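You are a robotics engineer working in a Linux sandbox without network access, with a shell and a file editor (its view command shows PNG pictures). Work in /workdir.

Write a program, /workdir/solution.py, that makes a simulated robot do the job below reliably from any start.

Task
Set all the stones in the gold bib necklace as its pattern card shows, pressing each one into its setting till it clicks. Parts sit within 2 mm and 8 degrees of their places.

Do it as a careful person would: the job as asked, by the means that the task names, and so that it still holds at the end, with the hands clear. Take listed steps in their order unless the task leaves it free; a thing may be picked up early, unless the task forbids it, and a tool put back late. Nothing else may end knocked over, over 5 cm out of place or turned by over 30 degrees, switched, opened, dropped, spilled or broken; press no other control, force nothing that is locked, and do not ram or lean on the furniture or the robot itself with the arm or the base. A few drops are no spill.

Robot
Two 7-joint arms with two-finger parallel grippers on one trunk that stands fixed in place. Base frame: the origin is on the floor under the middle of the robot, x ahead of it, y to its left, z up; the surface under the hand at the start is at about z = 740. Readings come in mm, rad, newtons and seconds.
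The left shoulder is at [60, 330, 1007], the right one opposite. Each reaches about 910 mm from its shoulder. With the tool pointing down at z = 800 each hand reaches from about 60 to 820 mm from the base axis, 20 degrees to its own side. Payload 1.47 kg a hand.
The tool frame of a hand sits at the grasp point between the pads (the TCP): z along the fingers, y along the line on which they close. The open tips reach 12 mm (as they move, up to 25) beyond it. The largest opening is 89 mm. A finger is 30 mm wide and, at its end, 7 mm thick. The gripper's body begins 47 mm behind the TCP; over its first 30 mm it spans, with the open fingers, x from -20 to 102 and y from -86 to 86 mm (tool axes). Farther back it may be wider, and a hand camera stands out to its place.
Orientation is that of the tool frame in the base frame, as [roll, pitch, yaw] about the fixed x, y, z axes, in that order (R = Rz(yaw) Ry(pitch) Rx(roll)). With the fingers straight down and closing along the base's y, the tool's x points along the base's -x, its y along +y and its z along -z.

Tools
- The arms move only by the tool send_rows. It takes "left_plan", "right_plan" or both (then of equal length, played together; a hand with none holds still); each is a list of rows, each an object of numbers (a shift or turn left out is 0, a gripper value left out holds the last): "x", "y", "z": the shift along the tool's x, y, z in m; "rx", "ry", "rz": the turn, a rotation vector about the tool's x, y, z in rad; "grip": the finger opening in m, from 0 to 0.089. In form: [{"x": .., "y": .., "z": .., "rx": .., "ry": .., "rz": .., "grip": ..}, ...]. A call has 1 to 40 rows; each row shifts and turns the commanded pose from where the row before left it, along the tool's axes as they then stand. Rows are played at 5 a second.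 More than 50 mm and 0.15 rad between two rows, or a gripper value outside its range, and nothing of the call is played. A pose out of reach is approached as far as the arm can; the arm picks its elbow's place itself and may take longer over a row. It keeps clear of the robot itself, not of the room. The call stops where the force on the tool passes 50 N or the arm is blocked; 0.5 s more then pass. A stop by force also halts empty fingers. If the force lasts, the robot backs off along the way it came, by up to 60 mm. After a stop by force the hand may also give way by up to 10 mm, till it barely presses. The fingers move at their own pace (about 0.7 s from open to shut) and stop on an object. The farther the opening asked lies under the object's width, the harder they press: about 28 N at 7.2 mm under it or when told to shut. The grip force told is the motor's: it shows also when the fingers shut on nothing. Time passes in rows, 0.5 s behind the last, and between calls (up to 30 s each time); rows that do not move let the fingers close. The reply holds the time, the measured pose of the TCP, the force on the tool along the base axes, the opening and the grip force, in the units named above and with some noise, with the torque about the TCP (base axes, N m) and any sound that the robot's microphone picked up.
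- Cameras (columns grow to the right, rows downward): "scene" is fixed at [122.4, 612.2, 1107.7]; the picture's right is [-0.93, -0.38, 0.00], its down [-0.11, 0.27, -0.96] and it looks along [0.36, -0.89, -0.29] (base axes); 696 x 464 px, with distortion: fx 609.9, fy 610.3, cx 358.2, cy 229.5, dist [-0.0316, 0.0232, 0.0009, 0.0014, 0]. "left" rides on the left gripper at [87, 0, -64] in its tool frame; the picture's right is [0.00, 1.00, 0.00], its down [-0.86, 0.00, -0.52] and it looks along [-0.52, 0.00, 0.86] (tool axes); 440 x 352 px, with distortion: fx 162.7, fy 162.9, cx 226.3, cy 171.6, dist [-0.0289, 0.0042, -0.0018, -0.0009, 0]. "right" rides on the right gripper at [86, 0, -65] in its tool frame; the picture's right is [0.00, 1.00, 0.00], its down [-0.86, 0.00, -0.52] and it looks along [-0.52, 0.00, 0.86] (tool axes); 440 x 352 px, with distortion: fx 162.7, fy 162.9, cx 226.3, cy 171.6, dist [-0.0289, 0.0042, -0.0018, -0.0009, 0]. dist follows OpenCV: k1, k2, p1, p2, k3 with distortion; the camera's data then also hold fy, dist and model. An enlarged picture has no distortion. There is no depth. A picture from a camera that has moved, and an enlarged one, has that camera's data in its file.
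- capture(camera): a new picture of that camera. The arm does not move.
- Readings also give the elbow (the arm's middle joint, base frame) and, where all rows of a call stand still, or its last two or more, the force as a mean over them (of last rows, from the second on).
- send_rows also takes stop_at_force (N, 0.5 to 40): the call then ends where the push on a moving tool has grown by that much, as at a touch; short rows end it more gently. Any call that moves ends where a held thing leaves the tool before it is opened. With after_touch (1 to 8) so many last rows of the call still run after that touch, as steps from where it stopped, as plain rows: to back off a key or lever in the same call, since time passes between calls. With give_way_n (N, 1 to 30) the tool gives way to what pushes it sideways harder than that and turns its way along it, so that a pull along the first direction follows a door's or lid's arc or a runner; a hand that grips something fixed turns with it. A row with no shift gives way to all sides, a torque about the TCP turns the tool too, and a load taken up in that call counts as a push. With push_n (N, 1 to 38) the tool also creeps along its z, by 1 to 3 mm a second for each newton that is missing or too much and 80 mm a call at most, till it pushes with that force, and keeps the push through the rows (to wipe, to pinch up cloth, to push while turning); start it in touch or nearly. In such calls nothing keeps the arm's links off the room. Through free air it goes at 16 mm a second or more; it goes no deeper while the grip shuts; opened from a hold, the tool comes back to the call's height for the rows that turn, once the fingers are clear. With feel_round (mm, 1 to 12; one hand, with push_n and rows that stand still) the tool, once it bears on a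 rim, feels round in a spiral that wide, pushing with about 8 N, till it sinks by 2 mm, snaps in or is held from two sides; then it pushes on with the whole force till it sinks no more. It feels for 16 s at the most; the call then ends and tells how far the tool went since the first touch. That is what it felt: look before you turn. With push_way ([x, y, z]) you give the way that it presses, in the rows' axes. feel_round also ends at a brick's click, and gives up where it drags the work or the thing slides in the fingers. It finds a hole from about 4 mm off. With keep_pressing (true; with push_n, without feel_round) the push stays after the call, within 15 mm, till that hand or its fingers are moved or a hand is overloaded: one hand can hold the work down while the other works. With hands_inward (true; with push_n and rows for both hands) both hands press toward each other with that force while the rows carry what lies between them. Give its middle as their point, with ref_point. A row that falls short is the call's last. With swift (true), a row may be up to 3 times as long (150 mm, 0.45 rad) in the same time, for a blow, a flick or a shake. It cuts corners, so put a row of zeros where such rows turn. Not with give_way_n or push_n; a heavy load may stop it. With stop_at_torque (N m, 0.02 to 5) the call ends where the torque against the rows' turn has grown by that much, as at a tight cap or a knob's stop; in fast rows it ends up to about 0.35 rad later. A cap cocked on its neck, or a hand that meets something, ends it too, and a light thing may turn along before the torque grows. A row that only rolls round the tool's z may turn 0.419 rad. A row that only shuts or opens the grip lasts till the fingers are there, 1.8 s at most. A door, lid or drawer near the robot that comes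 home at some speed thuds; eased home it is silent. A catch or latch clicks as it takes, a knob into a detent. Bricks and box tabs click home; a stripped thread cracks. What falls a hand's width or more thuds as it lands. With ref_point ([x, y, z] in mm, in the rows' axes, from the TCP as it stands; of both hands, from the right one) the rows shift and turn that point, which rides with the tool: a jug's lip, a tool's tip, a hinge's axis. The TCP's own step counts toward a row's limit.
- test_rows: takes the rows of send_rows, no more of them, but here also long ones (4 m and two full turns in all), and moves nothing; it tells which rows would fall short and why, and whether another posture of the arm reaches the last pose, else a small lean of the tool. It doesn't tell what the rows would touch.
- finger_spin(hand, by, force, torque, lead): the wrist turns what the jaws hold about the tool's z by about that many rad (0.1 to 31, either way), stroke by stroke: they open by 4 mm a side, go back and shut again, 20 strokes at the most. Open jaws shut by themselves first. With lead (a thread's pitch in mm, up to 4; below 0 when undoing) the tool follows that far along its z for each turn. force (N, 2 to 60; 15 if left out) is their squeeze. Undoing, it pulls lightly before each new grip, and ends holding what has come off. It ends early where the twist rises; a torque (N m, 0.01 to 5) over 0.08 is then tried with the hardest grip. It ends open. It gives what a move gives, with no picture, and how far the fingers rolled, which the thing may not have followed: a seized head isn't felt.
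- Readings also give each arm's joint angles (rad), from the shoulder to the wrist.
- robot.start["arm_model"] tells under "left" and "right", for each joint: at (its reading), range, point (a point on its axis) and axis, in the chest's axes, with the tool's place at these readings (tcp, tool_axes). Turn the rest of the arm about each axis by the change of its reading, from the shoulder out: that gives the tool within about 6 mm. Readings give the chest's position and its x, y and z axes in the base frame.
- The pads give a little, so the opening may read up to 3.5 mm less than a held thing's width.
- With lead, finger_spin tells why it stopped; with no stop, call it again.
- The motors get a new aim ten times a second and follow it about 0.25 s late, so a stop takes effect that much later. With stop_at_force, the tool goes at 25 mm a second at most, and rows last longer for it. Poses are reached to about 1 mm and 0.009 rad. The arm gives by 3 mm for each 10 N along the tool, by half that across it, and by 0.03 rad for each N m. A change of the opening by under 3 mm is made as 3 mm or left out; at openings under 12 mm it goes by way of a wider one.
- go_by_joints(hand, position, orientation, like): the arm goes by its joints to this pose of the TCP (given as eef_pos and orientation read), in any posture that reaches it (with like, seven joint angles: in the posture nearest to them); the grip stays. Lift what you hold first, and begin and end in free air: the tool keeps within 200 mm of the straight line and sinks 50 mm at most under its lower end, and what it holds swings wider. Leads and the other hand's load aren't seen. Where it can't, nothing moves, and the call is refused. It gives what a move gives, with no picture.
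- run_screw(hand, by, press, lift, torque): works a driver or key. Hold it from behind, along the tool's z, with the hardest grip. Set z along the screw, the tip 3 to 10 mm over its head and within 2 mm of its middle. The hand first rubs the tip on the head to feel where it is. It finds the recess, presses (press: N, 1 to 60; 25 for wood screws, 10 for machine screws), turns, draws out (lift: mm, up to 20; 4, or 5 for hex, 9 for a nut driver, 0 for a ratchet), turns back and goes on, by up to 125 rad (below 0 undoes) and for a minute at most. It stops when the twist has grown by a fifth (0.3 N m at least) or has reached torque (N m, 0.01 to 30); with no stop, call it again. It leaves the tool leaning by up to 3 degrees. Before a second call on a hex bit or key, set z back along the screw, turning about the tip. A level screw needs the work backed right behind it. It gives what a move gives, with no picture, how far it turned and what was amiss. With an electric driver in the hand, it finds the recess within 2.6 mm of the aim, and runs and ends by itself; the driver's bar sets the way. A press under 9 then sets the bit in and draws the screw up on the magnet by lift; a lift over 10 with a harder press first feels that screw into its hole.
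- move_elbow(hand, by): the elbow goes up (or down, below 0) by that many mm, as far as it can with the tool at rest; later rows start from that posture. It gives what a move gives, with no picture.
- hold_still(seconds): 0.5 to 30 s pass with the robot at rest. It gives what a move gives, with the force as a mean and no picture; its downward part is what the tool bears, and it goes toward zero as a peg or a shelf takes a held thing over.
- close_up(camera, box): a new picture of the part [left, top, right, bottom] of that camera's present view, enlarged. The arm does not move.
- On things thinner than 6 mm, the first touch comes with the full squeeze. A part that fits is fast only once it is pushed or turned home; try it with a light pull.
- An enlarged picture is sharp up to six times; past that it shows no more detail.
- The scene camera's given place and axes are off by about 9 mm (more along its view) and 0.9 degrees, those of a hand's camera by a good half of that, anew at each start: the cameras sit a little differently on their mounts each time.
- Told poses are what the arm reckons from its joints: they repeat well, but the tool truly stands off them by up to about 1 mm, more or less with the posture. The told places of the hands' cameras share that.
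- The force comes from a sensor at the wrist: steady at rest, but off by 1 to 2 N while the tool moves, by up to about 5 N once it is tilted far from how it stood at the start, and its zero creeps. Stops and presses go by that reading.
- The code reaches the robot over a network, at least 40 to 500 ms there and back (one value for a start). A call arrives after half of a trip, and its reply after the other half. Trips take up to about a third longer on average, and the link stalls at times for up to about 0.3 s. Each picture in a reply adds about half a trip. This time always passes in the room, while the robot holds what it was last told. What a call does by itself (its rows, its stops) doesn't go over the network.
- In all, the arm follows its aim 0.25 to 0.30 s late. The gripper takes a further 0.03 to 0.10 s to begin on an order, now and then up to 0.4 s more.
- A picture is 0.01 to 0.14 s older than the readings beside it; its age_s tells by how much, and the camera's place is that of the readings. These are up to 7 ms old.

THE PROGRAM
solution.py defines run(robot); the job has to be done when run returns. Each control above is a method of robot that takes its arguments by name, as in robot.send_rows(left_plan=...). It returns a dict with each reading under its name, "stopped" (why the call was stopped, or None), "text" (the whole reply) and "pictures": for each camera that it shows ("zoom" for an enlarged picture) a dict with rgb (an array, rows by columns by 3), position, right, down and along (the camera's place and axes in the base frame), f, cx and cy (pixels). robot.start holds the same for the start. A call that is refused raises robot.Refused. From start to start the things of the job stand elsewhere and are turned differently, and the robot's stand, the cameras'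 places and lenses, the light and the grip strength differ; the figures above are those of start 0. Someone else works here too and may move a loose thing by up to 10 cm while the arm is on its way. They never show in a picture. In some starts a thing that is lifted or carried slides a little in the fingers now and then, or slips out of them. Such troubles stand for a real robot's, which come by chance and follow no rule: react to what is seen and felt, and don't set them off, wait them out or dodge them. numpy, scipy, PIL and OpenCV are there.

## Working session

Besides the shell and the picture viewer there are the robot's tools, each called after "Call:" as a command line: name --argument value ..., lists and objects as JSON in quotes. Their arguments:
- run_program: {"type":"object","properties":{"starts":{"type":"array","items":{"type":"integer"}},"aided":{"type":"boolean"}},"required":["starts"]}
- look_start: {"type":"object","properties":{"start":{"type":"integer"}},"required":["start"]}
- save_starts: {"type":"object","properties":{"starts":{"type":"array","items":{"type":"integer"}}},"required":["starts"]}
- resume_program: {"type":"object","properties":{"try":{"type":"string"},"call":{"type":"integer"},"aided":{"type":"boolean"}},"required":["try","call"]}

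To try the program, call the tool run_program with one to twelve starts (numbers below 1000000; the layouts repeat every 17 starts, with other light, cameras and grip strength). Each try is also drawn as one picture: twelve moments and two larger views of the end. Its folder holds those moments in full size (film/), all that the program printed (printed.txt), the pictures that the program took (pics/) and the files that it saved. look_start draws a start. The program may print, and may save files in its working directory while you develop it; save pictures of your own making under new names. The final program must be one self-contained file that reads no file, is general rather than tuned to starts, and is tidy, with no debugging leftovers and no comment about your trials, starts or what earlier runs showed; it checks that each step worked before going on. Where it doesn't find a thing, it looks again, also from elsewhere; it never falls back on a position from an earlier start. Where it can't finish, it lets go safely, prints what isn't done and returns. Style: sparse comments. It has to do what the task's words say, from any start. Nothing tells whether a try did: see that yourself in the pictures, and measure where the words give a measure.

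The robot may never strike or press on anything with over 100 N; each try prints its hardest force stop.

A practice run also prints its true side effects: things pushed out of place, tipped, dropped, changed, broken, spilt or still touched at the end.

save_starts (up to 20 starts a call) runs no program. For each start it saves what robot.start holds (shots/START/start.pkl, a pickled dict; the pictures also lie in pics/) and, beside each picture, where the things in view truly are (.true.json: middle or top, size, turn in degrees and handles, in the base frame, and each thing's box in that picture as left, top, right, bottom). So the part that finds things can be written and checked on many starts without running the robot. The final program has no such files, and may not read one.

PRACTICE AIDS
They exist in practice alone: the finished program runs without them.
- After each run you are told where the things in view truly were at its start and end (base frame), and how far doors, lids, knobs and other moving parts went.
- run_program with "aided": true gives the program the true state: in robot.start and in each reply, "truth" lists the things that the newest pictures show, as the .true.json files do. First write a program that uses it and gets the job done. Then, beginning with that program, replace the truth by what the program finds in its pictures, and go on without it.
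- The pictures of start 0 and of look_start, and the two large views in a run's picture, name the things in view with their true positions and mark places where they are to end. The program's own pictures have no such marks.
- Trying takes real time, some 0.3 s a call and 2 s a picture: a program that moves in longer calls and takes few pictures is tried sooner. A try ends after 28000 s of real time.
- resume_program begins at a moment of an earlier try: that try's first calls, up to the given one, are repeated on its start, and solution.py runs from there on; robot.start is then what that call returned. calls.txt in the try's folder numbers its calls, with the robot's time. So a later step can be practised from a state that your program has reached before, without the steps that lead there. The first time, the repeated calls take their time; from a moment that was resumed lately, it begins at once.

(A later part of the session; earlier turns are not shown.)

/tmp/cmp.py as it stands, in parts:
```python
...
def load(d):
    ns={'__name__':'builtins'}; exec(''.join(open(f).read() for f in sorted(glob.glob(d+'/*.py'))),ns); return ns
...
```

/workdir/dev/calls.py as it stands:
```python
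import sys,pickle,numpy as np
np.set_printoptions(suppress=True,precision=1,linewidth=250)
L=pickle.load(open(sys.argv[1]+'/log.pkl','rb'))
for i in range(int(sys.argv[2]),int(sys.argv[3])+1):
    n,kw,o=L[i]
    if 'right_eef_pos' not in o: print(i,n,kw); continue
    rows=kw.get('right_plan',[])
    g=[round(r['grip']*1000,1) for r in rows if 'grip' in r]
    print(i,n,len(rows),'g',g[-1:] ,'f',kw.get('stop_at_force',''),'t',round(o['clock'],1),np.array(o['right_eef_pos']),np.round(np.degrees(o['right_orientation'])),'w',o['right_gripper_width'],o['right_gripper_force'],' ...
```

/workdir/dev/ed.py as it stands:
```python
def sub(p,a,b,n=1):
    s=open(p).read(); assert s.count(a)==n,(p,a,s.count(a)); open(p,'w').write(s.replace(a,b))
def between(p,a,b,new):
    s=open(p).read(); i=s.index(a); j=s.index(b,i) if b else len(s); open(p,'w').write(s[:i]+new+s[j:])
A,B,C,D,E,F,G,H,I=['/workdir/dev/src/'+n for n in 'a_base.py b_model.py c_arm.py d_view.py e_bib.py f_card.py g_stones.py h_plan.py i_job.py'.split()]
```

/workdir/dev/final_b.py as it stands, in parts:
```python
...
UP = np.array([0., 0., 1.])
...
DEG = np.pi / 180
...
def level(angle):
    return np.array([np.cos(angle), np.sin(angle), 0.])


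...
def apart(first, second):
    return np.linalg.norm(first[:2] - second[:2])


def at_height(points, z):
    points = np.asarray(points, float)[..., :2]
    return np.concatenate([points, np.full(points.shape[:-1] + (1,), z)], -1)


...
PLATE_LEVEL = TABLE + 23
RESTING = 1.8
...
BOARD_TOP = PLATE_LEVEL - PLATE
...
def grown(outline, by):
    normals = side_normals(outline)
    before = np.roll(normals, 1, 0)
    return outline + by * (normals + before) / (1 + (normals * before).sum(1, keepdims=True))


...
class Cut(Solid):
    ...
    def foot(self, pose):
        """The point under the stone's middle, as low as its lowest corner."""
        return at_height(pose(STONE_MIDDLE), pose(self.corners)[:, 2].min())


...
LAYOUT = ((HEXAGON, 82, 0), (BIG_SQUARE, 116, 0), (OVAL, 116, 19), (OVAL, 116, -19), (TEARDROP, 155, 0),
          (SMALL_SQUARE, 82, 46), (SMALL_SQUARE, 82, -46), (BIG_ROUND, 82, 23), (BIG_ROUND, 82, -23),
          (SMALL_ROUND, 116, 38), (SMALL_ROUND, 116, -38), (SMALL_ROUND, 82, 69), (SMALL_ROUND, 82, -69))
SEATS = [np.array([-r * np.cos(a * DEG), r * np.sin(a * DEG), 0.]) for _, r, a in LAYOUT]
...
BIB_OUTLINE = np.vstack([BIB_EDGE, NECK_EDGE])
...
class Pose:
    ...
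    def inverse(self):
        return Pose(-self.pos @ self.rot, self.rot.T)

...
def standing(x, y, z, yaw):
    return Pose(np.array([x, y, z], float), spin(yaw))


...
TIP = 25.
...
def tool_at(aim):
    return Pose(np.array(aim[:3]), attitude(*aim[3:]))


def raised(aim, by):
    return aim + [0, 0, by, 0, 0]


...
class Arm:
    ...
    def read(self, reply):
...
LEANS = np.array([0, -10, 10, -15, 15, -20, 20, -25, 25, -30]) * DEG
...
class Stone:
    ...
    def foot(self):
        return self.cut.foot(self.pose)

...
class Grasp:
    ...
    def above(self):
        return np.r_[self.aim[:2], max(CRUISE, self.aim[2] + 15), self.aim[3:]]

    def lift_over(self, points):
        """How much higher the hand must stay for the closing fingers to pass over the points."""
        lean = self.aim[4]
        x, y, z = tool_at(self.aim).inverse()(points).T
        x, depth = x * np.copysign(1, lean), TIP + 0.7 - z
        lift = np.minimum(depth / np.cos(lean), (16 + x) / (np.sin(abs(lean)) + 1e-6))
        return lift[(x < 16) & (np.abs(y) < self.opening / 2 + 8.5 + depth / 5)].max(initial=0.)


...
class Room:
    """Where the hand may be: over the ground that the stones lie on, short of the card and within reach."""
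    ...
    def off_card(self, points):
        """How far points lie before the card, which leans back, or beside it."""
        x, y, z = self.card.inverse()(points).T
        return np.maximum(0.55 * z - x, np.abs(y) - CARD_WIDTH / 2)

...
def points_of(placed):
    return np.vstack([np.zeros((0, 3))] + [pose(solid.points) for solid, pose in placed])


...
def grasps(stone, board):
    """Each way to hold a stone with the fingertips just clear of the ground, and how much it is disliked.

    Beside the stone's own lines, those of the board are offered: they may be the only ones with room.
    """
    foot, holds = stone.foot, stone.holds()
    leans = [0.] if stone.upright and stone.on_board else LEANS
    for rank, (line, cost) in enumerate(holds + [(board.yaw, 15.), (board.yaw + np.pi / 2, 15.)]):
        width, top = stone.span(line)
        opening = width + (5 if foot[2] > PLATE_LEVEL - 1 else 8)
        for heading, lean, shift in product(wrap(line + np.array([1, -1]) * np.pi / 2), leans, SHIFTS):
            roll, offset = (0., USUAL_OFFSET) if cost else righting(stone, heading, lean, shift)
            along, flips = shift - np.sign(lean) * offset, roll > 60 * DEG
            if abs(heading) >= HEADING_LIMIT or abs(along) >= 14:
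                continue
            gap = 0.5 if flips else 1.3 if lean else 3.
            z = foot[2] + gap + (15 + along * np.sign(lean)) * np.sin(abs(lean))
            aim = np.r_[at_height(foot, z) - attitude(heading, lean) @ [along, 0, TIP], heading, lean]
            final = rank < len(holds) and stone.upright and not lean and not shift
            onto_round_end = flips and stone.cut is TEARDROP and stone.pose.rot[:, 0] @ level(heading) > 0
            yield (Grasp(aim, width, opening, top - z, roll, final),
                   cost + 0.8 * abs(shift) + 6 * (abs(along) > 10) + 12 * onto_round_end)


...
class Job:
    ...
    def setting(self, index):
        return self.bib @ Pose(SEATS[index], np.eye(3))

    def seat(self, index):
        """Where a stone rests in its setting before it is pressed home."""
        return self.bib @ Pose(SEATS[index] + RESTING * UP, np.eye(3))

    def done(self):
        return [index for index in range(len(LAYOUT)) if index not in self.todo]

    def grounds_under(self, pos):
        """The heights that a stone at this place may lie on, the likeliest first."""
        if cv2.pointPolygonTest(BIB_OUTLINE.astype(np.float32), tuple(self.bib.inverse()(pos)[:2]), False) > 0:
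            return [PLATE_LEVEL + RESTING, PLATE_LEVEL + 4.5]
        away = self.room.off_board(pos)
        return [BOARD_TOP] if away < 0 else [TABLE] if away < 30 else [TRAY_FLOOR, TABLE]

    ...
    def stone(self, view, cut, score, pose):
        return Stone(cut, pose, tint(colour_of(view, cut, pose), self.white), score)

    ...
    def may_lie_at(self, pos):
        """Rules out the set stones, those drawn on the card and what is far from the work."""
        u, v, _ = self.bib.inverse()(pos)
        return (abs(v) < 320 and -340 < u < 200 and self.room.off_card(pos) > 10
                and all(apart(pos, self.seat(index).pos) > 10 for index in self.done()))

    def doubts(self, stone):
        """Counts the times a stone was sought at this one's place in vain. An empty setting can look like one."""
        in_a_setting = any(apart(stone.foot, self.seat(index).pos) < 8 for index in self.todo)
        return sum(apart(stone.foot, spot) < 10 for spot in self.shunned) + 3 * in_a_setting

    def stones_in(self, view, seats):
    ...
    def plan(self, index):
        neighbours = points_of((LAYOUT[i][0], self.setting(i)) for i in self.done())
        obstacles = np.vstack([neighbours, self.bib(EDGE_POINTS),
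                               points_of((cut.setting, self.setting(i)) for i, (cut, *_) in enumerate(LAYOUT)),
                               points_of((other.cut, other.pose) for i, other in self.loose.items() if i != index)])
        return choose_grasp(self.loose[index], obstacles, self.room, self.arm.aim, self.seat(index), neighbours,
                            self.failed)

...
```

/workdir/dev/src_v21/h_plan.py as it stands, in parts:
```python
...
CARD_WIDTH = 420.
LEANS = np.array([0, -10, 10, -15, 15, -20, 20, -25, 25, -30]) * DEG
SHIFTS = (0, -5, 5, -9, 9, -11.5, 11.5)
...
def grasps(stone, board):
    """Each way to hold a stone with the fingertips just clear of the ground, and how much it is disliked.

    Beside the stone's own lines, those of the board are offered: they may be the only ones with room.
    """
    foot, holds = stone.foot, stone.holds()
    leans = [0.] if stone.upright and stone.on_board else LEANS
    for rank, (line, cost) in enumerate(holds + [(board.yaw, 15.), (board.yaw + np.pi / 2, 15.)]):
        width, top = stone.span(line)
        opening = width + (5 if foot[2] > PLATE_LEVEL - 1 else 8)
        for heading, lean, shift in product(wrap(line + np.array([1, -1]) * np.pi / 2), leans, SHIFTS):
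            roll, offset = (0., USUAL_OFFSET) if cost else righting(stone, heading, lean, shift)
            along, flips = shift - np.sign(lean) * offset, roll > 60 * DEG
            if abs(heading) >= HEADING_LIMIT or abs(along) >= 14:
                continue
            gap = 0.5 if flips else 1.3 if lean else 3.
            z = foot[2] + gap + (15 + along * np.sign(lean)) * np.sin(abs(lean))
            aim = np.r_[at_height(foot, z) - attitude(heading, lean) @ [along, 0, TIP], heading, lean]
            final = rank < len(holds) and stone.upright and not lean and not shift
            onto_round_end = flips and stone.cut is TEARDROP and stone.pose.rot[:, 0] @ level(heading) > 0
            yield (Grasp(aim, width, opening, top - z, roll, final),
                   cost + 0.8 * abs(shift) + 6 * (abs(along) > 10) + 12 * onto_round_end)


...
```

```bash
cd /workdir; python3 dev/calls.py runs/022_start223 105 156 | cut -c1-200; sed -n '/setting 2/,/pressed 2/p' runs/022_start223/notes.txt | grep -E "load" | head -12
```

```text
105 close_up: {'camera': 'right', 'box': [188, 161, 262, 221]}
106 send_rows: 2 g [24.0] f  t 181.0 [ 693.  -175.5  812.8] [180.  -0.  -1.] w 24.0 0.1 F [ 0.3 -0.1 -0.5]  
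107 send_rows: 6 g [] f 5.0 t 182.8 [ 693.  -175.3  787.5] [180.  -0.  -1.] w 24.0 0.1 F [ 0.2  0.2 -0.2]  
108 send_rows: 1 g [8.0] f  t 183.9 [ 692.9 -175.3  787.3] [180.  -0.  -1.] w 15.9 19.1 F [ 0.3  0.2 -0.1]  
109 send_rows: 6 g [] f  t 185.7 [ 597.6 -136.4  813. ] [-180.    0.   -0.] w 15.9 19.6 F [ 0.1 -0.6 -0.5]  
110 close_up: {'camera': 'right', 'box': [178, 157, 272, 232]}
111 send_rows: 4 g [] f 5.0 t 187.5 [ 613.3 -136.4  801.1] [-180.    0.    0.] w 15.9 19.1 F [ 0.  -0.3 -0.5]  
112 send_rows: 2 g [] f 5.0 t 188.6 [ 613.  -136.6  794.9] [-180.    0.    0.] w 15.9 19.3 F [ 0.1 -0.2 -0.3]  
113 send_rows: 12 g [] f 3.0 t 189.9 [ 612.8 -136.4  793.6] [-180.    0.    0.] w 15.9 18.8 F [ 0.2  0.  -0.2] stopped in row 4 (right hand): the force on the tool passed its limit  
114 send_rows: 1 g [] f 5.0 t 190.8 [ 613.9 -136.5  795.6] [-180.    0.    0.] w 15.9 19.1 F [ 0.2 -0.4 -0.5]  
115 send_rows: 12 g [] f 3.0 t 192.2 [ 613.2 -136.2  793.4] [-180.    0.    0.] w 15.9 19.6 F [-1.2  0.9  0.1] stopped in row 4 (right hand): the force on the tool changed by as muc 
116 send_rows: 1 g [] f 5.0 t 193.1 [ 613.7 -137.7  795.5] [-180.    0.   -0.] w 15.9 19.5 F [ 0.3 -0.4 -0.3]  
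117 send_rows: 12 g [] f 3.0 t 194.5 [ 613.1 -136.6  793.6] [-180.    0.    0.] w 15.9 18.8 F [-1.3  0.8  0.8] stopped in row 4 (right hand): the force on the tool changed by as muc 
118 send_rows: 3 g [] f  t 195.8 [ 598.2 -136.9  812.6] [-180.    0.   -1.] w 15.9 19.7 F [ 0.3 -0.3 -0.4]  
119 close_up: {'camera': 'right', 'box': [178, 158, 271, 232]}
120 send_rows: 4 g [] f 5.0 t 197.6 [ 613.7 -136.3  800.9] [-180.    0.   -0.] w 15.9 19.1 F [ 0.2 -0.3 -0.5]  
121 send_rows: 2 g [] f 5.0 t 198.6 [ 614.  -137.2  795.8] [-180.    0.   -0.] w 15.9 19.1 F [ 0.1 -0.1 -0.3]  
122 send_rows: 12 g [] f 3.0 t 200.1 [ 613.4 -136.6  793.7] [-180.    0.   -0.] w 15.9 19.4 F [-4.1  0.8  3.7] stopped in row 4 (right hand): the force on the tool changed by as muc 
123 send_rows: 1 g [] f 5.0 t 201.1 [ 613.4 -137.   794. ] [-180.    0.   -0.] w 15.9 19.0 F [ 0.2 -0.2 -0.1] stopped in row 1 (right hand): the force on the tool changed by as muc 
124 send_rows: 5 g [] f  t 202.7 [ 693.3 -174.9  812.2] [-180.    0.   -0.] w 15.9 19.1 F [-0.2 -0.4 -0.5]  
125 send_rows: 5 g [] f 5.0 t 204.4 [ 693.4 -174.7  791.6] [-180.    0.   -0.] w 15.9 19.3 F [ 0.3 -0.4 -0.2]  
126 send_rows: 40 g [] f 3.0 t 206.7 [ 693.4 -175.3  787.5] [-180.    0.   -0.] w 15.9 19.6 F [ 0.1 -0.3 -0.2] stopped in row 8 (right hand): the force on the tool changed by as muc 
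127 send_rows: 1 g [21.9] f  t 207.8 [ 693.3 -175.2  787.4] [-180.    0.   -0.] w 22.0 0.0 F [ 0.1 -0.3 -0.4]  
128 send_rows: 1 g [] f  t 208.8 [ 693.4 -175.3  813.1] [-180.    0.   -0.] w 22.0 0.1 F [ 0.5 -0.1 -0.1]  
129 send_rows: 6 g [0.0] f  t 210.7 [ 592.8 -174.5  883.1] [-180.    0.   -0.] w 0.0 22.9 F [ 0.2 -0.4 -0.2]  
130 close_up: {'camera': 'right', 'box': [104, 4, 349, 199]}
131 send_rows: 6 g [24.0] f  t 212.9 [ 693.1 -174.7  812.2] [-180.    0.   -0.] w 24.0 0.0 F [ 0.2 -0.4  0. ]  
132 close_up: {'camera': 'right', 'box': [188, 162, 262, 222]}
133 send_rows: 3 g [24.0] f  t 214.6 [ 693.5 -175.7  812.7] [-180.    0.   -1.] w 24.0 0.0 F [ 0.  -0.5 -0.5]  
134 send_rows: 6 g [] f 5.0 t 216.4 [ 692.9 -175.3  787.9] [-180.    0.   -1.] w 24.0 0.1 F [ 0.1 -0.2 -0.2]  
135 send_rows: 1 g [8.0] f  t 217.5 [ 693.2 -176.3  788. ] [-180.    0.   -1.] w 15.9 19.5 F [ 0.2 -0.3  0. ]  
136 send_rows: 6 g [] f  t 219.3 [ 598.2 -136.9  813.2] [180.   0.  -0.] w 15.9 19.3 F [ 0.5 -0.2 -0.6]  
137 close_up: {'camera': 'right', 'box': [178, 157, 270, 231]}
138 send_rows: 4 g [] f 5.0 t 221.1 [ 613.1 -136.7  801.7] [-180.    0.   -1.] w 15.9 19.1 F [ 0.5 -0.2 -0.2]  
139 send_rows: 2 g [] f 5.0 t 222.2 [ 612.7 -135.6  796. ] [180.   0.  -1.] w 15.9 19.3 F [ 0.1 -0.5 -0.5]  
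140 send_rows: 12 g [] f 3.0 t 224.2 [ 612.8 -135.7  793.5] [180.   0.  -1.] w 15.9 18.9 F [ 0.  -0.3  0. ] stopped in row 7 (right hand): the force on the tool changed by as muc 
141 send_rows: 1 g [] f 5.0 t 225.2 [ 613.4 -136.9  797. ] [180.   0.  -1.] w 15.9 19.2 F [ 0.  -0.1  0. ]  
142 send_rows: 12 g [] f 3.0 t 226.7 [ 612.7 -136.3  793.5] [180.   0.  -1.] w 15.9 19.3 F [ 0.  -0.3 -0.1] stopped in row 5 (right hand): the force on the tool changed by as muc 
143 send_rows: 1 g [] f 5.0 t 227.6 [ 613.  -136.4  797.1] [180.   0.  -1.] w 15.9 19.2 F [ 0.4 -0.3 -0.6]  
144 send_rows: 12 g [] f 3.0 t 229.3 [ 612.6 -136.2  793.5] [180.   0.  -1.] w 15.9 19.0 F [ 0.1 -0.2  0. ] stopped in row 5 (right hand): the force on the tool changed by as muc 
145 send_rows: 1 g [19.9] f  t 230.4 [ 612.6 -136.2  793.5] [180.   0.  -1.] w 19.6 0.0 F [ 0.3  0.  -0.1]  
146 send_rows: 1 g [] f  t 231.4 [ 613.1 -136.2  813. ] [180.   0.  -1.] w 19.6 0.0 F [ 0.2 -0.1 -0.1]  
147 close_up: {'camera': 'right', 'box': [187, 165, 262, 225]}
148 send_rows: 2 g [0.0] f  t 232.9 [ 613.2 -136.3  813.1] [180.   0.  -1.] w 0.0 23.1 F [ 0.1 -0.1 -0.2]  
149 send_rows: 4 g [] f 5.0 t 234.4 [ 613.1 -136.3  804.1] [180.   0.  -1.] w 0.0 23.0 F [ 0.3 -0.3 -0.1]  
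150 send_rows: 6 g [] f  t 236.2 [ 613.7 -135.7  802.5] [-180.    0.   -1.] w 0.0 21.5 F [-4.2 -1.4  8.3]  
151 send_rows: 5 g [] f  t 237.9 [ 613.6 -135.8  802.3] [-180.   -0.   -1.] w 0.0 21.6 F [-4.4 -0.6 13.4]  
152 send_rows: 5 g [] f  t 239.6 [ 613.5 -135.7  802.2] [-180.   -0.   -1.] w 0.0 21.5 F [-5.9 -2.2 19.2]  
153 send_rows: 5 g [] f  t 241.2 [ 612.8 -136.   801.3] [-180.   -1.   -1.] w 0.0 21.3 F [-5.  -1.1 21.6]  snap
154 send_rows: 4 g [] f  t 242.7 [ 613.  -137.3  806.3] [-180.    0.   -1.] w 0.0 22.6 F [ 0.4 -0.1 -0.2]  
155 send_rows: 1 g [] f  t 243.5 [ 613.6 -137.   813.1] [-180.    0.   -1.] w 0.0 22.7 F [ 0.3  0.1 -0.5]  
156 send_rows: 4 g [0.0] f  t 245.0 [ 593.  -174.1  883.3] [-180.   -0.   -0.] w 0.0 23.0 F [ 0.3 -0.4 -0.1]  
[150 236s]   load [-4.49 -1.25  8.65] [0.38 0.77 1.25] [-0.11  0.09 -4.08]
[151 238s]   load [-4.8  -0.56 13.8 ] [0.28 0.67 1.05] [-1.46 -0.29 -8.08]
[152 240s]   load [-6.16 -2.12 19.61] [0.18 0.77 0.95] [ -2.9   -0.46 -12.08]
[153 241s]   load [-5.   -0.93 22.06] [-0.52  0.47  0.05] [ -4.75  -1.09 -16.08]
```

```bash
cd /workdir; cat > dev/t29.py <<'EOF'
import glob,pickle,sys,numpy as np
np.set_printoptions(suppress=True,precision=2,linewidth=250,sign=' ',floatmode='fixed')
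for run in sorted(sum((glob.glob(f'/workdir/runs/{p}_*') for p in sys.argv[1:]),[])):
    N=pickle.load(open(run+'/notes.pkl','rb')); D={}
    add=lambda k,v:D.setdefault(k,[]).append(v)
    prev=None
    for n in N:
        a=n['a']
        if a[0]=='calibrated': off=a[5]; own=a[6]; bib=a[1]; mount=a[3]
        if a[0]=='floor': add('floor',a[1])
        if a[0]=='in hand' and not direct: add('hand',a[2][:2]); add('dz',a[5])
        if a[0]=='picked': direct=a[4][2]>28.75
        if a[0]=='setting': add('setting',a[3][:2])
        if a[0]=='landed': add('land',a[1])
        if a[0]=='close' and prev=='landed': add('after',a[4][:2])
        if a[0]=='  load': add('load',a[1][:2]/max(a[1][2],5))
        if a[0] not in('STOP','HEARD','swivel'): prev=a[0]
    print(run.split('/')[-1][4:],'m',mount[:3],(mount[3:]*100),'own',own[2].round(1),*[f'{k} {np.median(v,0).round(2)}' for k,v in D.items()])
EOF
python3 dev/t29.py 012 022
```

```text
start100 m [ 2.94 -1.03  4.59] [ 2.07  0.46  0.17] own -64.9 floor -1.32 hand [-0.01  0.54] dz 0.36 setting [ 0.32 -0.48] land [-0.08  0.03 -0.40] after [ 0.21  0.17] load [-0.30 -0.10]
start101 m [-2.07 -3.72 -4.80] [-0.15 -1.00 -0.39] own -64.4 floor -1.22 hand [-0.12  0.05] dz 0.83 setting [-0.25 -0.09] land [ 0.14  0.02 -0.40] after [ 0.73 -0.08] load [-0.25 -0.04]
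start102 m [-3.72 -3.72  5.35] [-0.09  0.58  0.49] own -64.5 floor -1.2 hand [-0.27  0.04] dz 0.48 setting [-0.05 -0.10] land [-0.23 -0.09 -0.30] after [ 0.44  0.34] load [-0.26 -0.12]
start103 m [-2.27  3.55  0.91] [ 0.63 -0.88 -0.29] own -64.7 floor -1.72 hand [-0.31  0.48] dz 0.67 setting [ 0.19 -0.46] land [ 0.23 -0.02 -0.50] after [ 0.86  0.22] load [-0.26 -0.07]
start104 m [ -0.42   1.45 -12.58] [-0.08 -0.37 -0.30] own -64.6 floor -1.63 hand [-0.31  0.27] dz 0.87 setting [ 0.00 -0.44] land [ 0.07  0.12 -0.60] after [ 0.76  0.26] load [-0.29 -0.06]
start105 m [ 3.01 -5.96 -1.93] [-0.54 -0.53 -0.42] own -65.6 floor -1.52 hand [ 0.12  0.32] dz 0.33 setting [ 0.25 -0.25] land [ 0.03  0.20 -0.50] after [ 0.51  0.42] load [-0.31 -0.04]
start106 m [-1.72 -5.42  7.42] [ 0.19 -0.57 -0.08] own -64.7 floor -1.92 hand [-0.03 -0.37] dz 0.54 setting [-0.06  0.02] land [ 0.12  0.16 -0.50] after [ 0.49  0.10] load [-0.28 -0.07]
start107 m [-3.61 -2.40  5.96] [-1.01 -0.29 -0.06] own -64.5 floor -1.6 hand [-0.51 -0.03] dz 0.54 setting [ 0.15  0.04] land [ 0.05  0.01 -0.45] after [ 0.85  0.19] load [-0.26 -0.08]
start108 m [-3.52  1.37  4.95] [-0.36  0.67  0.58] own -64.9 floor -1.61 hand [-0.22  0.50] dz 1.16 setting [-0.38 -0.52] land [ 0.17  0.16 -0.55] after [ 0.95  0.16] load [-0.29 -0.02]
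start109 m [ 3.15 -1.93  6.08] [ 0.12  0.90  0.29] own -64.7 floor -0.92 hand [-0.36  0.44] dz 0.9 setting [ 0.01 -0.22] land [-0.09  0.01 -0.40] after [ 0.64 -0.04] load [-0.33 -0.01]
start110 m [ 1.79  0.58  0.17] [-0.01 -0.68 -0.45] own -64.3 floor -1.31 hand [-0.10  0.43] dz 0.99 setting [ 0.01 -0.41] land [ 0.11 -0.19 -0.60] after [ 0.55 -0.02] load [-0.29 -0.08]
start111 m [-2.41  1.08  1.40] [ 0.54  0.11  0.23] own -64.3 floor -1.32 hand [-0.38  0.39] dz 0.91 setting [-0.21 -0.45] land [ 0.07 -0.12 -0.50] after [ 0.85  0.01] load [-0.28 -0.04]
start202 m [ 2.24  1.30  3.04] [ 0.43 -0.08 -0.15] own -64.4 floor -1.12 hand [-0.29  0.15] dz 0.99 setting [-0.21 -0.21] land [-0.05  0.03 -0.40] after [ 0.59  0.22] load [-0.28 -0.10]
start216 m [ 0.14 -1.26  0.34] [ 0.27  0.63  0.20] own -64.5 floor -2.13 hand [-0.46  0.55] dz 0.56 setting [ 0.03 -0.43] land [ 0.09  0.02 -0.40] after [ 0.63  0.09] load [-0.30 -0.07]
start223 m [ 2.07 -1.57  1.96] [-0.00 -0.70 -0.16] own -64.4 floor 0.48 hand [-0.22  0.08] dz 0.6 setting [-0.12  0.01] land [ 0.03  0.15  1.10] after [ 0.57 -0.13] load [-0.26 -0.06]
```

```bash
cd /workdir; cat dev/x2.py; grep -c "held thing" runs/012_*/notes.txt runs/022_*/notes.txt runs/011_*/notes.txt; cat dev/off.py; sed -n 1,60p dev/fake.py
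```

```text
_place = Job.place
def _awkward_place(self, index, grasp, hold):
    if not hasattr(self, 'rng'):
        self.rng = np.random.default_rng(int(self.eye.lens['rgb'].sum()))
        self.awkward = set(self.rng.choice([0,1,2,3,5,6,7,8,9,10,11,12], 3, replace=False).tolist()) | {4}
    rng, arm = self.rng, self.arm
    if index not in self.awkward:
        return _place(self, index, grasp, hold)
    self.awkward.remove(index)
    u, v = rng.uniform(-165, 10), rng.choice([-1, 1]) * rng.uniform(*[(0, 110), (130, 165), (112, 145), (112, 135)][len(self.awkward)])
    heading, lean = grasp.aim[3:]
    tumble = rng.random() < 0.65
    if tumble:
        heading, lean = (80 if v > -20 else -70) * DEG, 48 * DEG
    else:
        heading, lean = rng.uniform(-0.5, 0.5), 0.
    aim = np.r_[self.bib([u, v, 40]), heading, lean]
    self.carry(aim)
    arm.touch(raised(aim, -40))
    arm.move(raised(arm.aim, rng.uniform(1, 12)))
    note('LAID', index, LAYOUT[index][0].name, round(u), round(v), tumble, arm.pos)
    self.let_go(arm.width + 12)
    return False
Job.place = _awkward_place
runs/012_start100/notes.txt:0
runs/012_start101/notes.txt:0
runs/012_start102/notes.txt:0
runs/012_start103/notes.txt:1
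runs/012_start104/notes.txt:0
runs/012_start105/notes.txt:0
runs/012_start106/notes.txt:0
runs/012_start107/notes.txt:0
runs/012_start108/notes.txt:0
runs/012_start109/notes.txt:0
runs/012_start110/notes.txt:0
runs/012_start111/notes.txt:0
runs/022_start202/notes.txt:0
runs/022_start216/notes.txt:1
runs/022_start223/notes.txt:0
runs/011_start32/notes.txt:0
runs/011_start34/notes.txt:0
runs/011_start37/notes.txt:0
runs/011_start41/notes.txt:0
runs/011_start45/notes.txt:1
runs/011_start46/notes.txt:0
runs/011_start47/notes.txt:0
runs/011_start50/notes.txt:0
"""Offline helpers: load the sources and logged pictures."""
import sys,glob,pickle,numpy as np,cv2,time
np.set_printoptions(suppress=True,precision=3,linewidth=170)
exec(compile(''.join(open(f).read() for f in sorted(glob.glob('/workdir/dev/src/*.py'))),'/tmp/all.py','exec'))
open('/tmp/all.py','w').write(''.join(open(f).read() for f in sorted(glob.glob('/workdir/dev/src/*.py'))))
def loadlog(path):
    L=pickle.load(open(path,'rb'))
    for n,kw,o in L:
        for p in o.get('pictures',{}).values():
            if 'png' in p: p['rgb']=cv2.imdecode(p.pop('png'),1)
    return L
class Fake:
    def __init__(s,L): s.start=L[0][2]
    def capture(s,**k): return s.o
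    close_up=capture
def views(path):
    L=loadlog(path); r=Fake(L); arm=Arm(r); eye=Eye(r,arm); out=[]
    for i,(n,kw,o) in enumerate(L[1:],1):
        if 'right_eef_pos' in o: arm.read(o)
        elif kw.get('camera')=='right':
            r.o=o; v=eye.look(arm.pos[None] if 'box' in kw else None); v.tag=n.split(':')[1]; v.zoom='box' in kw; v.truth=o.get('truth'); v.call=i; v.width=arm.width; out.append(v)
    return eye,out
def save(name,ims,cols=4,scale=1):
    h=max(i.shape[0] for i in ims); w=max(i.shape[1] for i in ims)
    M=np.zeros((h*((len(ims)+cols-1)//cols),w*cols,3),np.uint8)
    for k,i in enumerate(ims):
        if i.ndim==2: i=np.dstack([i]*3)
        M[k//cols*h:k//cols*h+i.shape[0],k%cols*w:k%cols*w+i.shape[1]]=i
    if scale!=1: M=cv2.resize(M,None,fx=scale,fy=scale,interpolation=cv2.INTER_AREA)
    cv2.imwrite(name,M[...,::-1])
def dots(im,px,c=(0,255,0),r=0):
    for p in px: cv2.circle(im,tuple((p*16).round().astype(int).clip(-99999,99999).tolist()),r*16,c,-1,shift=4)
    return im
EXP=sorted(glob.glob('/workdir/runs/00[89]_*/log.pkl'))
CUTS=[SMALL_ROUND,BIG_ROUND,OVAL,HEXAGON,SMALL_SQUARE,BIG_SQUARE,TEARDROP]
def cutof(t):
    n=t['name'].split()[0]; big=t['size'][0]>17
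    return {'round':BIG_ROUND if big else SMALL_ROUND,'square':BIG_SQUARE if big else SMALL_SQUARE,'oval':OVAL,'hexagon':HEXAGON,'teardrop':TEARDROP}[n]
def prep(f):
    eye,V=views(f)
    A=np.concatenate([np.c_[v.tool.rot,np.eye(3)] for v in V]); O=np.array([v.told.pos-v.tool(CAMERA_AT) for v in V])
    b=np.linalg.lstsq(A,O.ravel(),rcond=None)[0][3:]
    x=pickle.load(open(f[:-7]+'cal.pkl','rb')); T={}
    for v in V:
        v.told.pos-=b; v.remount(x[:6])
        for t in v.truth or []:
            if t['name'].endswith(' stone'): T[tuple(t['centre'])]=t
    return V,list(T.values()),standing(*x[6:8],763,x[8])
def drawfit(v,cut,pose,c=(0,255,0),im=None):
    im=v.rgb.copy() if im is None else im
    return dots(im,v.project(pose(Edges(v).wire(cut,pose)[0])),c)
def noted(run):
    """Notes of a run with their views."""
    L=loadlog(run+'/log.pkl'); N=pickle.load(open(run+'/notes.pkl','rb')); out=[]
    for n in N:
        if n['cam'] is None: continue
        o=L[n['call']][2]; p=list(o['pictures'].values())[0]; v=View(p,Pose(*n['cam'][:2]),np.zeros(6)); v.tool=Pose(*n['cam'][2:])
        w=[x[2]['right_gripper_width'] for x in L[:n['call']] if 'right_gripper_width' in x[2]][-1]
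        v.free=1-v.mask(*(v.tool(part) for part in finger_shapes(w))); v.width=w
        v.cut=[c for c in CUTS if c.name==n['cut']][0]; v.fit=Pose(*n['pose']); v.a=n['a']; v.call=n['call']; out.append(v)
    return L,out
def placings(run):
    """In-hand views with the bib pose then believed, the seat, the tracking view and what followed."""
    L,V=noted(run); N=pickle.load(open(run+'/notes.pkl','rb')); V={v.call:v for v in V}; out=[]; idx=None; done=[]
    for k,n in enumerate(N):
        a=n['a']
        if a[0]=='calibrated': bib=standing(*a[1],a[2]); mount=a[3]; offset=a[5]
        if a[0]=='inspect': idx=a[1]
        if a[0]=='pressed' and a[2]: done.append(a[1])
        if a[0]=='track':
            before=bib; agree=a[3]; tc=n['call']
            if a[3]>100:
                yaw=bib.yaw+a[2]; bib=Pose(bib(BIB_MIDDLE)+a[1]-spin(yaw)@BIB_MIDDLE,spin(yaw))
        if a[0]=='in hand':
            v=V[n['call']]; v.bib=bib; v.before=before; v.agree=agree; v.index=idx; v.done=list(done); v.mount=mount; v.run=run[-11:]
            p=L[tc][2]['pictures']['zoom']; told=told_pose(p); told.pos-=offset
            v.track=View(p,told,mount); v.track.free=1-v.track.mask(*(v.tool(part) for part in finger_shapes(v.width)))
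            nx=[m for m in N[k:] if m['a'][0]=='lowered']; v.lowered=nx[0]['a'] if nx else None
            nx=[m for m in N[k:] if m['a'][0]=='inspect']; v.after=V[nx[0]['call']] if nx else None
            if agree>60 and v.a[1]>0.3: out.append(v)
    return out
def unplain(o):
    if isinstance(o,tuple) and o and isinstance(o[0],str):
        if o[0]=='P': return Pose(*o[1:])
        if o[0]=='C': return [c for c in CUTS if c.name==o[1]][0]
        if o[0]=='V':
            v=View.__new__(View); v.__dict__.update({k:unplain(x) for k,x in o[1].items()}); return v
    return o
def plain(o):
    if isinstance(o,Pose): return ('P',o.pos,o.rot)
    if isinstance(o,Cut): return ('C',o.name)
    if isinstance(o,View): return ('V',{k:plain(x) for k,x in o.__dict__.items()})
    return o
def loadviews(f): return [unplain(o) for o in pickle.load(open(f,'rb'))]
"""Kinematic dry run: elbow and reach for every layout."""
exec(open('dev/off.py').read())
LAY=pickle.load(open('dev/layouts.pkl','rb'))
import os; DBG=os.environ.get('D')
class Dry:
    class Refused(Exception): pass
    def __init__(s,S):
        s.start=S; s.K=Linkage(S); s.q=np.array(S['right_joint angles']); s.T=s.K.place(s.q)[0]; s.w=88; s.E=[]; s.n=0; s.t=0; s.sw=0; s.miss=0; s.J=s.q4=9; s.rel=s.lift=0
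    def reply(s):
        T,_,e=s.K.place(s.q); s.n+=1; s.t+=.8
        return {'right_eef_pos':T.pos,'right_orientation':Rotation.from_matrix(T.rot).as_euler('xyz'),'right_contact_force':[0,0,0],'right_gripper_width':s.w,'right_gripper_force':20,'right_joint angles':s.q,'stopped':None}
    def send_rows(s,right_plan=(),**k):
        for r in right_plan:
            sh=np.array([r.get(a,0)*1000 for a in 'xyz']); tw=np.array([r[a] for a in('rx','ry','rz')])
            assert np.linalg.norm(sh)<50 and np.linalg.norm(tw)<(.15 if sh.any() or tw[:2].any() else .419),r
            s.T=s.T@Pose(sh,rotation(tw)); s.q=s.K.reach(s.K.reach(s.q,s.T),s.T); T,_,e=s.K.place(s.q); s.E.append(e); s.t+=.2
            s.q4=min(s.q4,s.q[3]); s.miss=max(s.miss,np.linalg.norm(T.pos-s.T.pos)); s.J=min(s.J,np.minimum(s.q-s.K.limits[0],s.K.limits[1]-s.q).min())
        return s.reply()
    def go_by_joints(s,like,**k): s.q=np.array(like); s.sw+=1; return s.reply()
for s in map(int,sys.argv[1:] or range(17)):
    O,st,_=LAY[s]; rng=np.random.default_rng(s); t0=time.time()
    r=Dry(pickle.load(open(f'shots/{s}/start.pkl','rb'))); job=Job(r); arm=job.arm; job.bib=bib=standing(*O,763,0)
    pos=(440,-200,1050); arm.go(np.r_[pos,0.85*arm.aim[3],0],np.r_[pos,0,0],np.r_[pos,0,30*DEG])
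    for heading,height in ((0,155),(0,85),(-90,85),(-90,155),(90,155),(90,85)):
        heading*=DEG; pos=bib(BIB_MIDDLE+height*UP)-45*level(heading); arm.go(np.r_[pos,arm.aim[3],0],np.r_[pos,heading,0])
    job.travel(job.over_bib(15,0,357,45*DEG)); job.travel(job.over_bib(-130,0,257,31*DEG)); e0=np.array(r.E)[:,1].min(); r.E=[]
    left=[Stone(cutof(t),standing(*t['centre'][:2],744,rng.uniform(-4,4)*DEG),0,0) for t in st]
    for i,(c,*_) in enumerate(LAYOUT): k=[a.cut for a in left].index(c); job.loose[i]=left.pop(k)
    for i in ((1,6,9) if os.environ.get('T') else ()): a=job.loose[i]; P=sum(a.cut.tumbled(a.foot),[]); a.pose=P[rng.integers(len(P))]
    job.room=Room(bib,standing(O[0]+rng.uniform(125,185),O[1]+rng.uniform(-60,100),740,rng.uniform(-8,8)*DEG)); job.room.include(job.loose.values()); arm.linkage.elbow_limit=min(-335,job.room.right+150); H=[]
    for i in range(13):
        while True:
            g=job.plan(i); job.travel(g.above()); arm.move(g.aim); hold=tool_at(g.aim).inverse()@job.loose[i].pose
            if DBG: print('  ',i,g.aim[:3].round(),(g.aim[3:]/DEG).round(),round(g.roll/DEG),round(job.room.spare(g.aim,g.opening)),r.q.round(2),r.E[-1].round(),np.array(r.E)[:,1].min().round(),r.sw,round(r.miss),round(r.J,2))
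            r.rel+=not g.final; r.lift+=g.lift>0
            if g.final: break
            job.set_down=lambda:1; job.relay(i,g,hold); a=job.loose[i]; now=tool_at(arm.aim)@hold
            if now.tilt>1: P=sum(a.cut.tumbled(a.foot),[]); a.pose=max(P,key=lambda p:np.trace(p.rot.T@now.rot))
        aim=job.seating_aim(i,hold); job.carry(aim-np.r_[15*level(aim[3]),0,0]); arm.move(aim); job.travel(job.over_bib(-130,0,120))
        job.todo.remove(i); del job.loose[i]
    E=np.array(r.E)
    print(s,O,'wall-limit',O[1]-315+128,'elbow',e0.round(),E[:,1].min().round(),E[:,1].max().round(),'z',E[:,2].min().round(),'swings',r.sw,'relays',r.rel,'lifts',r.lift,'miss',round(r.miss,1),'J',round(r.J,2),'q4',round(r.q4,2),'cpu',round(time.time()-t0))
```

```bash
cd /workdir; for f in runs/012_*/notes.txt runs/022_*/notes.txt; do echo $f $(grep floor $f | awk '{printf "%.1f ", $4}'); done; grep -B1 -A8 "held thing" runs/022_start216/notes.txt | grep -vE "  load|swivel|track|floor" | cut -c1-200 | head -70
```

```text
runs/012_start100/notes.txt -1.3 -3.0 -1.4 -1.3 -1.8 -1.2 -1.0 -1.3 -2.7 -1.2 -1.0 -2.8 -1.2
runs/012_start101/notes.txt -1.3 -2.5 -1.2 -1.3 -1.6 -0.8 -0.8 -2.7 -1.0 -0.8 -0.7 -0.9 -2.6
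runs/012_start102/notes.txt -1.2 -3.0 -1.2 -1.2 -1.6 -1.0 -1.0 -1.0 -2.7 -0.9 -1.0 -0.8 -2.8
runs/012_start103/notes.txt -1.9 0.8 -1.6 -1.6 0.1 -1.6 4.3 3.2 -1.3 -3.6 -2.2 -1.8 -2.4 -1.7 -1.7 -3.5 -2.0 -1.7 -1.8 -1.7 -3.4 -1.5 -1.7 1.2 -1.8 -1.6
runs/012_start104/notes.txt -1.5 -3.4 -1.6 -1.8 -2.1 -1.5 -1.5 -3.3 -1.7 -1.4 -1.5 -1.5 -3.1
runs/012_start105/notes.txt -1.3 -3.2 -1.7 -1.5 -1.9 -1.2 -1.1 -1.5 -3.1 -1.1 -1.2 -1.3 -2.9
runs/012_start106/notes.txt -1.7 -3.6 -1.7 -2.1 -2.4 -1.8 -1.8 -2.0 -3.4 -1.6 -1.9 -3.4 -1.5
runs/012_start107/notes.txt -1.5 -3.2 -1.6 -1.8 -1.9 -1.5 -1.3 -3.0 -1.6 -1.3 -1.3 -1.4 -3.2
runs/012_start108/notes.txt -1.4 -3.3 -1.9 -1.6 1.6 -1.3 -1.3 -1.7 -3.0 -1.5 -1.6 -1.3 -3.1
runs/012_start109/notes.txt -0.5 -1.9 -0.4 -1.0 -1.3 -0.9 -0.7 -1.0 -2.3 -0.5 -0.8 -0.5 -2.2
runs/012_start110/notes.txt -1.4 -3.6 -1.5 -1.3 -1.9 -1.1 -1.3 -1.4 -3.2 -1.1 -1.4 -1.2 -0.9 3.5 0.1 -1.2 -2.9 -1.0
runs/012_start111/notes.txt -1.3 -2.9 -1.5 -1.2 -1.8 -1.2 -1.2 -2.8 -1.5 -1.2 -1.1 -1.3 -3.0
runs/022_start202/notes.txt -1.1 -2.8 -1.3 -1.2 -1.5 -0.9 -0.8 -0.8 -2.6 -1.1 -0.7 -2.5 -0.8
runs/022_start216/notes.txt -1.8 -4.4 -2.2 -2.3 -2.2 -1.7 -1.8 -2.0 -3.9 -0.9 -2.1 -3.8 -2.1
runs/022_start223/notes.txt 0.1 -1.2 0.4 0.6 0.2 0.9 0.7 0.9 -0.8 0.5 1.0 -1.0 0.7
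[330 550s] in hand 0.296 [ 2.49  0.69 -0.  ] 0.972 0.381 -1.714 0.250
[331 551s] STOP send_rows stopped in row 4 (right hand): the held thing left the tool; the commanded pose is now the measured one
[331 551s] set down [ 691.  -175.6  813. ] False
[341 558s] close big round 0.185 [550.57 137.44 744.  ] [0.   0.06 0.  ] 0.000
[342 558s] close big round 0.138 [534.74 126.45 744.  ] [ 0.22 -0.55  0.  ] 0.000
[344 558s] close big round 0.841 [ 677.73 -176.39  761.04] [-0.64 -0.49  1.04] 171.358
[347 558s] survey 8 {8: ([678.0, -176.0, 761.0], 0.84)}
[349 574s] close big round 0.518 [ 677.99 -175.74  759.82] [ 0.26  0.64 -0.18] 177.865
[349 574s] inspect 8 0.518 0.151
```

```bash
cd /workdir; cat > dev/t30.py <<'EOF'
"""Plans for stones standing on the plate among the set ones, judged against the true finger shape."""
exec(open('dev/off.py').read())
import multiprocessing as mp
bib=standing(670,-175,763,0)
def job_for(index):
    job=Job.__new__(Job); job.bib=bib; job.todo=list(range(index,13)); job.failed=[]
    job.room=Room(bib,standing(830,-175,740,0)); job.room.right=-440; job.room.left=60
    job.arm=type('A',(),dict(aim=np.array([600,-175,900,0,0.])))
    return job
def judge(job,true,cut,g):
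    """Overlap of the jaws with the girdle after the fingers have stopped on whatever is under them."""
    P=np.vstack([points_of((LAYOUT[i][0],job.setting(i)) for i in job.done()),points_of((c.setting,job.setting(i)) for i,(c,*_) in enumerate(LAYOUT))])
    P=P[np.linalg.norm(P-true.pos,axis=1)<50]
    for up in np.arange(0,15,.25):
        T=tool_at(raised(g.aim,up)); x,y,z=T.inverse()(P).T; d=TIP-z
        if not ((d>0)&(abs(x)<15)&(abs(y)>g.width/2-.5)&(abs(y)<g.opening/2+7+d/6)).any(): break
    m=T.inverse()(true.pos+7.5*UP)
    return min(TIP-m[2],15-abs(m[0]))
def one(seed):
    rng=np.random.default_rng(seed); index=int(rng.integers(3,13)); cut=LAYOUT[index][0]; job=job_for(index)
    rims=[grown(c.outline,1.92)+s[:2] for (c,*_),s in zip(LAYOUT,SEATS)]
    while True:
        p=standing(rng.uniform(-160,-20),rng.uniform(-80,80),0,rng.uniform(0,6.28)); O=p(at_height(cut.outline,0))[:,:2].astype(np.float32)
        if cv2.pointPolygonTest(BIB_OUTLINE.astype(np.float32),tuple(p.pos[:2]),True)<4: continue
        if all(cv2.intersectConvexConvex(O,r.astype(np.float32))[0]<1e-3 for r in rims): break
    true=bib@p; z=job.grounds_under(true.pos)[0]
    seen=Pose(true.pos+[z-763,0,z-763],true.rot); job.loose={index:Stone(cut,seen,0,0)}
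    g=job.plan(index); job.arm.aim=g.above()
    job.loose[index].pose=Pose(true.pos+(z-763)*(level(g.aim[3])+UP),true.rot); g=job.plan(index)
    return index,*p.pos[:2],judge(job,true,cut,g),g.lift,g.slack,g.aim[4]/DEG,g.opening-g.width,g.final
with mp.Pool(2) as P: R=np.array(P.map(one,range(int(sys.argv[1]))))
print('overlap pct',np.percentile(R[:,3],[2,5,10,25,50]),'<1:',(R[:,3]<1).mean(),'<2:',(R[:,3]<2).mean(),'leaned',(R[:,6]!=0).mean(),'final',R[:,8].mean())
print(R[np.argsort(R[:,3])[:8]].round(1))
EOF
time OMP_NUM_THREADS=1 python3 dev/t30.py 200
```

```text
overlap pct [-4.65 -4.65 -4.65 -4.65 -0.7 ] <1: 0.53 <2: 0.535 leaned 0.0 final 0.095
[[  11.  -105.6  -58.4   -4.7    7.4   -3.9    0.     5.     0. ]
 [  11.   -81.3  -56.    -4.7    7.4   -3.9    0.     5.     0. ]
 [   7.   -99.5   20.4   -4.7    7.4   -3.9    0.     5.     0. ]
 [  12.   -82.7  -51.1   -4.7    7.4   -3.9    0.     5.     0. ]
 [  12.   -80.   -56.6   -4.7    7.4   -3.9    0.     5.     0. ]
 [  10.  -102.2   55.7   -4.7    7.4   -3.9    0.     5.     0. ]
 [  11.   -94.9  -52.8   -4.7    7.4   -3.9    0.     5.     0. ]
 [   8.   -95.6   18.3   -4.7    7.4   -3.9    0.     5.     0. ]]
real	0m10.323s
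user	0m17.288s
sys	0m0.289s
```

```bash
cd /workdir; python3 - <<'EOF'
exec(open('dev/ed.py').read())
sub(I,'''        if cv2.pointPolygonTest(BIB_OUTLINE.astype(np.float32), tuple(self.bib.inverse()(pos)[:2]), False) > 0:
            return [PLATE_LEVEL + RESTING, PLATE_LEVEL + 4.5]
''','''        if cv2.pointPolygonTest(BIB_OUTLINE.astype(np.float32), tuple(self.bib.inverse()(pos)[:2]), False) > 0:
            return [PLATE_LEVEL + RESTING * self.near_seat(pos, self.todo), PLATE_LEVEL + 4.5]
''')
sub(I,'''    def grounds_under(self, pos):''','''    def near_seat(self, pos, seats):
        return any(apart(pos, self.seat(index).pos) < 10 for index in seats)

    def grounds_under(self, pos):''')
sub(I,'''        return (abs(v) < 320 and -340 < u < 200 and self.room.off_card(pos) > 10
                and all(apart(pos, self.seat(index).pos) > 10 for index in self.done()))
''','''        return (abs(v) < 320 and -340 < u < 200 and self.room.off_card(pos) > 10
                and not self.near_seat(pos, self.done()))
''')
sub(I,'''        in_a_setting = any(apart(stone.foot, self.seat(index).pos) < 8 for index in self.todo)
        return sum(apart(stone.foot, spot) < 10 for spot in self.shunned) + 3 * in_a_setting
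''','''        return sum(apart(stone.foot, spot) < 10 for spot in self.shunned) + 3 * self.near_seat(stone.foot, self.todo)
''')
sub(H,"leans = [0.] if stone.upright and stone.on_board else LEANS","leans = [0.] if stone.upright and abs(foot[2] - BOARD_TOP) < 1 else LEANS")
EOF
OMP_NUM_THREADS=1 python3 dev/t30.py 200
python3 - <<'EOF'
exec(open('/workdir/dev/ed.py').read())
sub(H,"return lift[(x < 16) & (np.abs(y) < self.opening / 2 + 8.5 + depth / 5)].max(initial=0.)",
"swept = (x < 16) & (np.abs(y) > self.width / 2 - 2) & (np.abs(y) < self.opening / 2 + 8.5 + depth / 5)\n        return lift[swept].max(initial=0.)")
EOF
OMP_NUM_THREADS=1 python3 dev/t30.py 200
```

```text
overlap pct [0.38  1.07  1.856 2.281 3.2  ] <1: 0.05 <2: 0.165 leaned 0.66 final 0.0
[[ 11.  -75.9  55.5  -1.3   4.7  -2.5  25.    5.    0. ]
 [ 10.  -89.1  48.6  -0.7   1.   -1.8 -30.    5.    0. ]
 [ 11.  -87.2 -47.6  -0.5   3.3  -1.6 -30.    5.    0. ]
 [ 12.  -77.7 -52.3  -0.2   5.7  -1.2 -20.    5.    0. ]
 [  9.  -95.9 -21.8   0.4   4.7  -0.5 -30.    5.    0. ]
 [  8.  -97.3  20.5   0.5   4.6  -0.4 -30.    5.    0. ]
 [ 12.  -97.  -15.    0.8   4.5  -0.1  25.    5.    0. ]
 [ 11.  -79.  -53.1   0.8   4.4  -0.1 -25.    5.    0. ]]
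overlap pct [0.38  1.07  1.856 2.281 3.2  ] <1: 0.05 <2: 0.165 leaned 0.655 final 0.0
[[ 11.  -75.9  55.5  -1.3   4.7  -2.5  25.    5.    0. ]
 [ 10.  -89.1  48.6  -0.7   1.   -1.8 -30.    5.    0. ]
 [ 11.  -87.2 -47.6  -0.5   3.3  -1.6 -30.    5.    0. ]
 [ 12.  -77.7 -52.3  -0.2   5.7  -1.2 -20.    5.    0. ]
 [  9.  -95.9 -21.8   0.4   4.7  -0.5 -30.    5.    0. ]
 [  8.  -97.3  20.5   0.5   4.6  -0.4 -30.    5.    0. ]
 [ 12.  -97.  -15.    0.8   4.5  -0.1  25.    5.    0. ]
 [ 11.  -79.  -53.1   0.8   4.4  -0.1 -25.    5.    0. ]]
```

```bash
cd /workdir; python3 - <<'EOF'
exec(open('/workdir/dev/ed.py').read())
sub(H,"swept = (x < 16) & (np.abs(y) > self.width / 2 - 2) & (np.abs(y) < self.opening / 2 + 8.5 + depth / 5)\n        return lift[swept].max(initial=0.)",
"return lift[(x < 16) & (np.abs(y) < self.opening / 2 + 8.5 + depth / 5)].max(initial=0.)")
EOF
cp dev/src/h_plan.py /tmp/h0.py
t(){ echo "== $1"; cp /tmp/h0.py dev/src/h_plan.py; sed -i "$1" dev/src/h_plan.py; OMP_NUM_THREADS=1 python3 dev/t30.py 200 | head -1; cp /tmp/h0.py dev/src/h_plan.py; }
t 's/width + (5 if foot/width + (3.5 if foot/'
t 's/2 + 8.5 + depth \/ 5/2 + 7.7 + depth \/ 5/'
t 's/25, -30\]) \* DEG/25, -30, 35, 45]) * DEG/'
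t 's/SHIFTS = .*/SHIFTS = (0, -3, 3, -5, 5, -9, 9, -11.5, 11.5)/'
t 's/25, -30\]) \* DEG/25, -30, 35, 45]) * DEG/;s/width + (5 if foot/width + (4 if foot/;s/SHIFTS = .*/SHIFTS = (0, -3, 3, -5, 5, -9, 9, -11.5, 11.5)/'
```

```text
== s/width + (5 if foot/width + (3.5 if foot/
overlap pct [0.388 1.07  1.84  2.308 3.2  ] <1: 0.05 <2: 0.165 leaned 0.66 final 0.0
== s/2 + 8.5 + depth \/ 5/2 + 7.7 + depth \/ 5/
overlap pct [0.388 1.071 1.856 2.308 3.2  ] <1: 0.05 <2: 0.16 leaned 0.66 final 0.0
== s/25, -30\]) \* DEG/25, -30, 35, 45]) * DEG/
overlap pct [0.887 1.726 1.79  2.219 3.2  ] <1: 0.025 <2: 0.17 leaned 0.66 final 0.0
== s/SHIFTS = .*/SHIFTS = (0, -3, 3, -5, 5, -9, 9, -11.5, 11.5)/
overlap pct [0.38  1.07  1.861 2.277 3.2  ] <1: 0.05 <2: 0.165 leaned 0.665 final 0.0
== s/25, -30\]) \* DEG/25, -30, 35, 45]) * DEG/;s/width + (5 if foot/width + (4 if foot/;s/SHIFTS = .*/SHIFTS = (0, -3, 3, -5, 5, -9, 9, -11.5, 11.5)/
overlap pct [0.889 1.787 1.79  2.242 3.199] <1: 0.025 <2: 0.165 leaned 0.66 final 0.0
```

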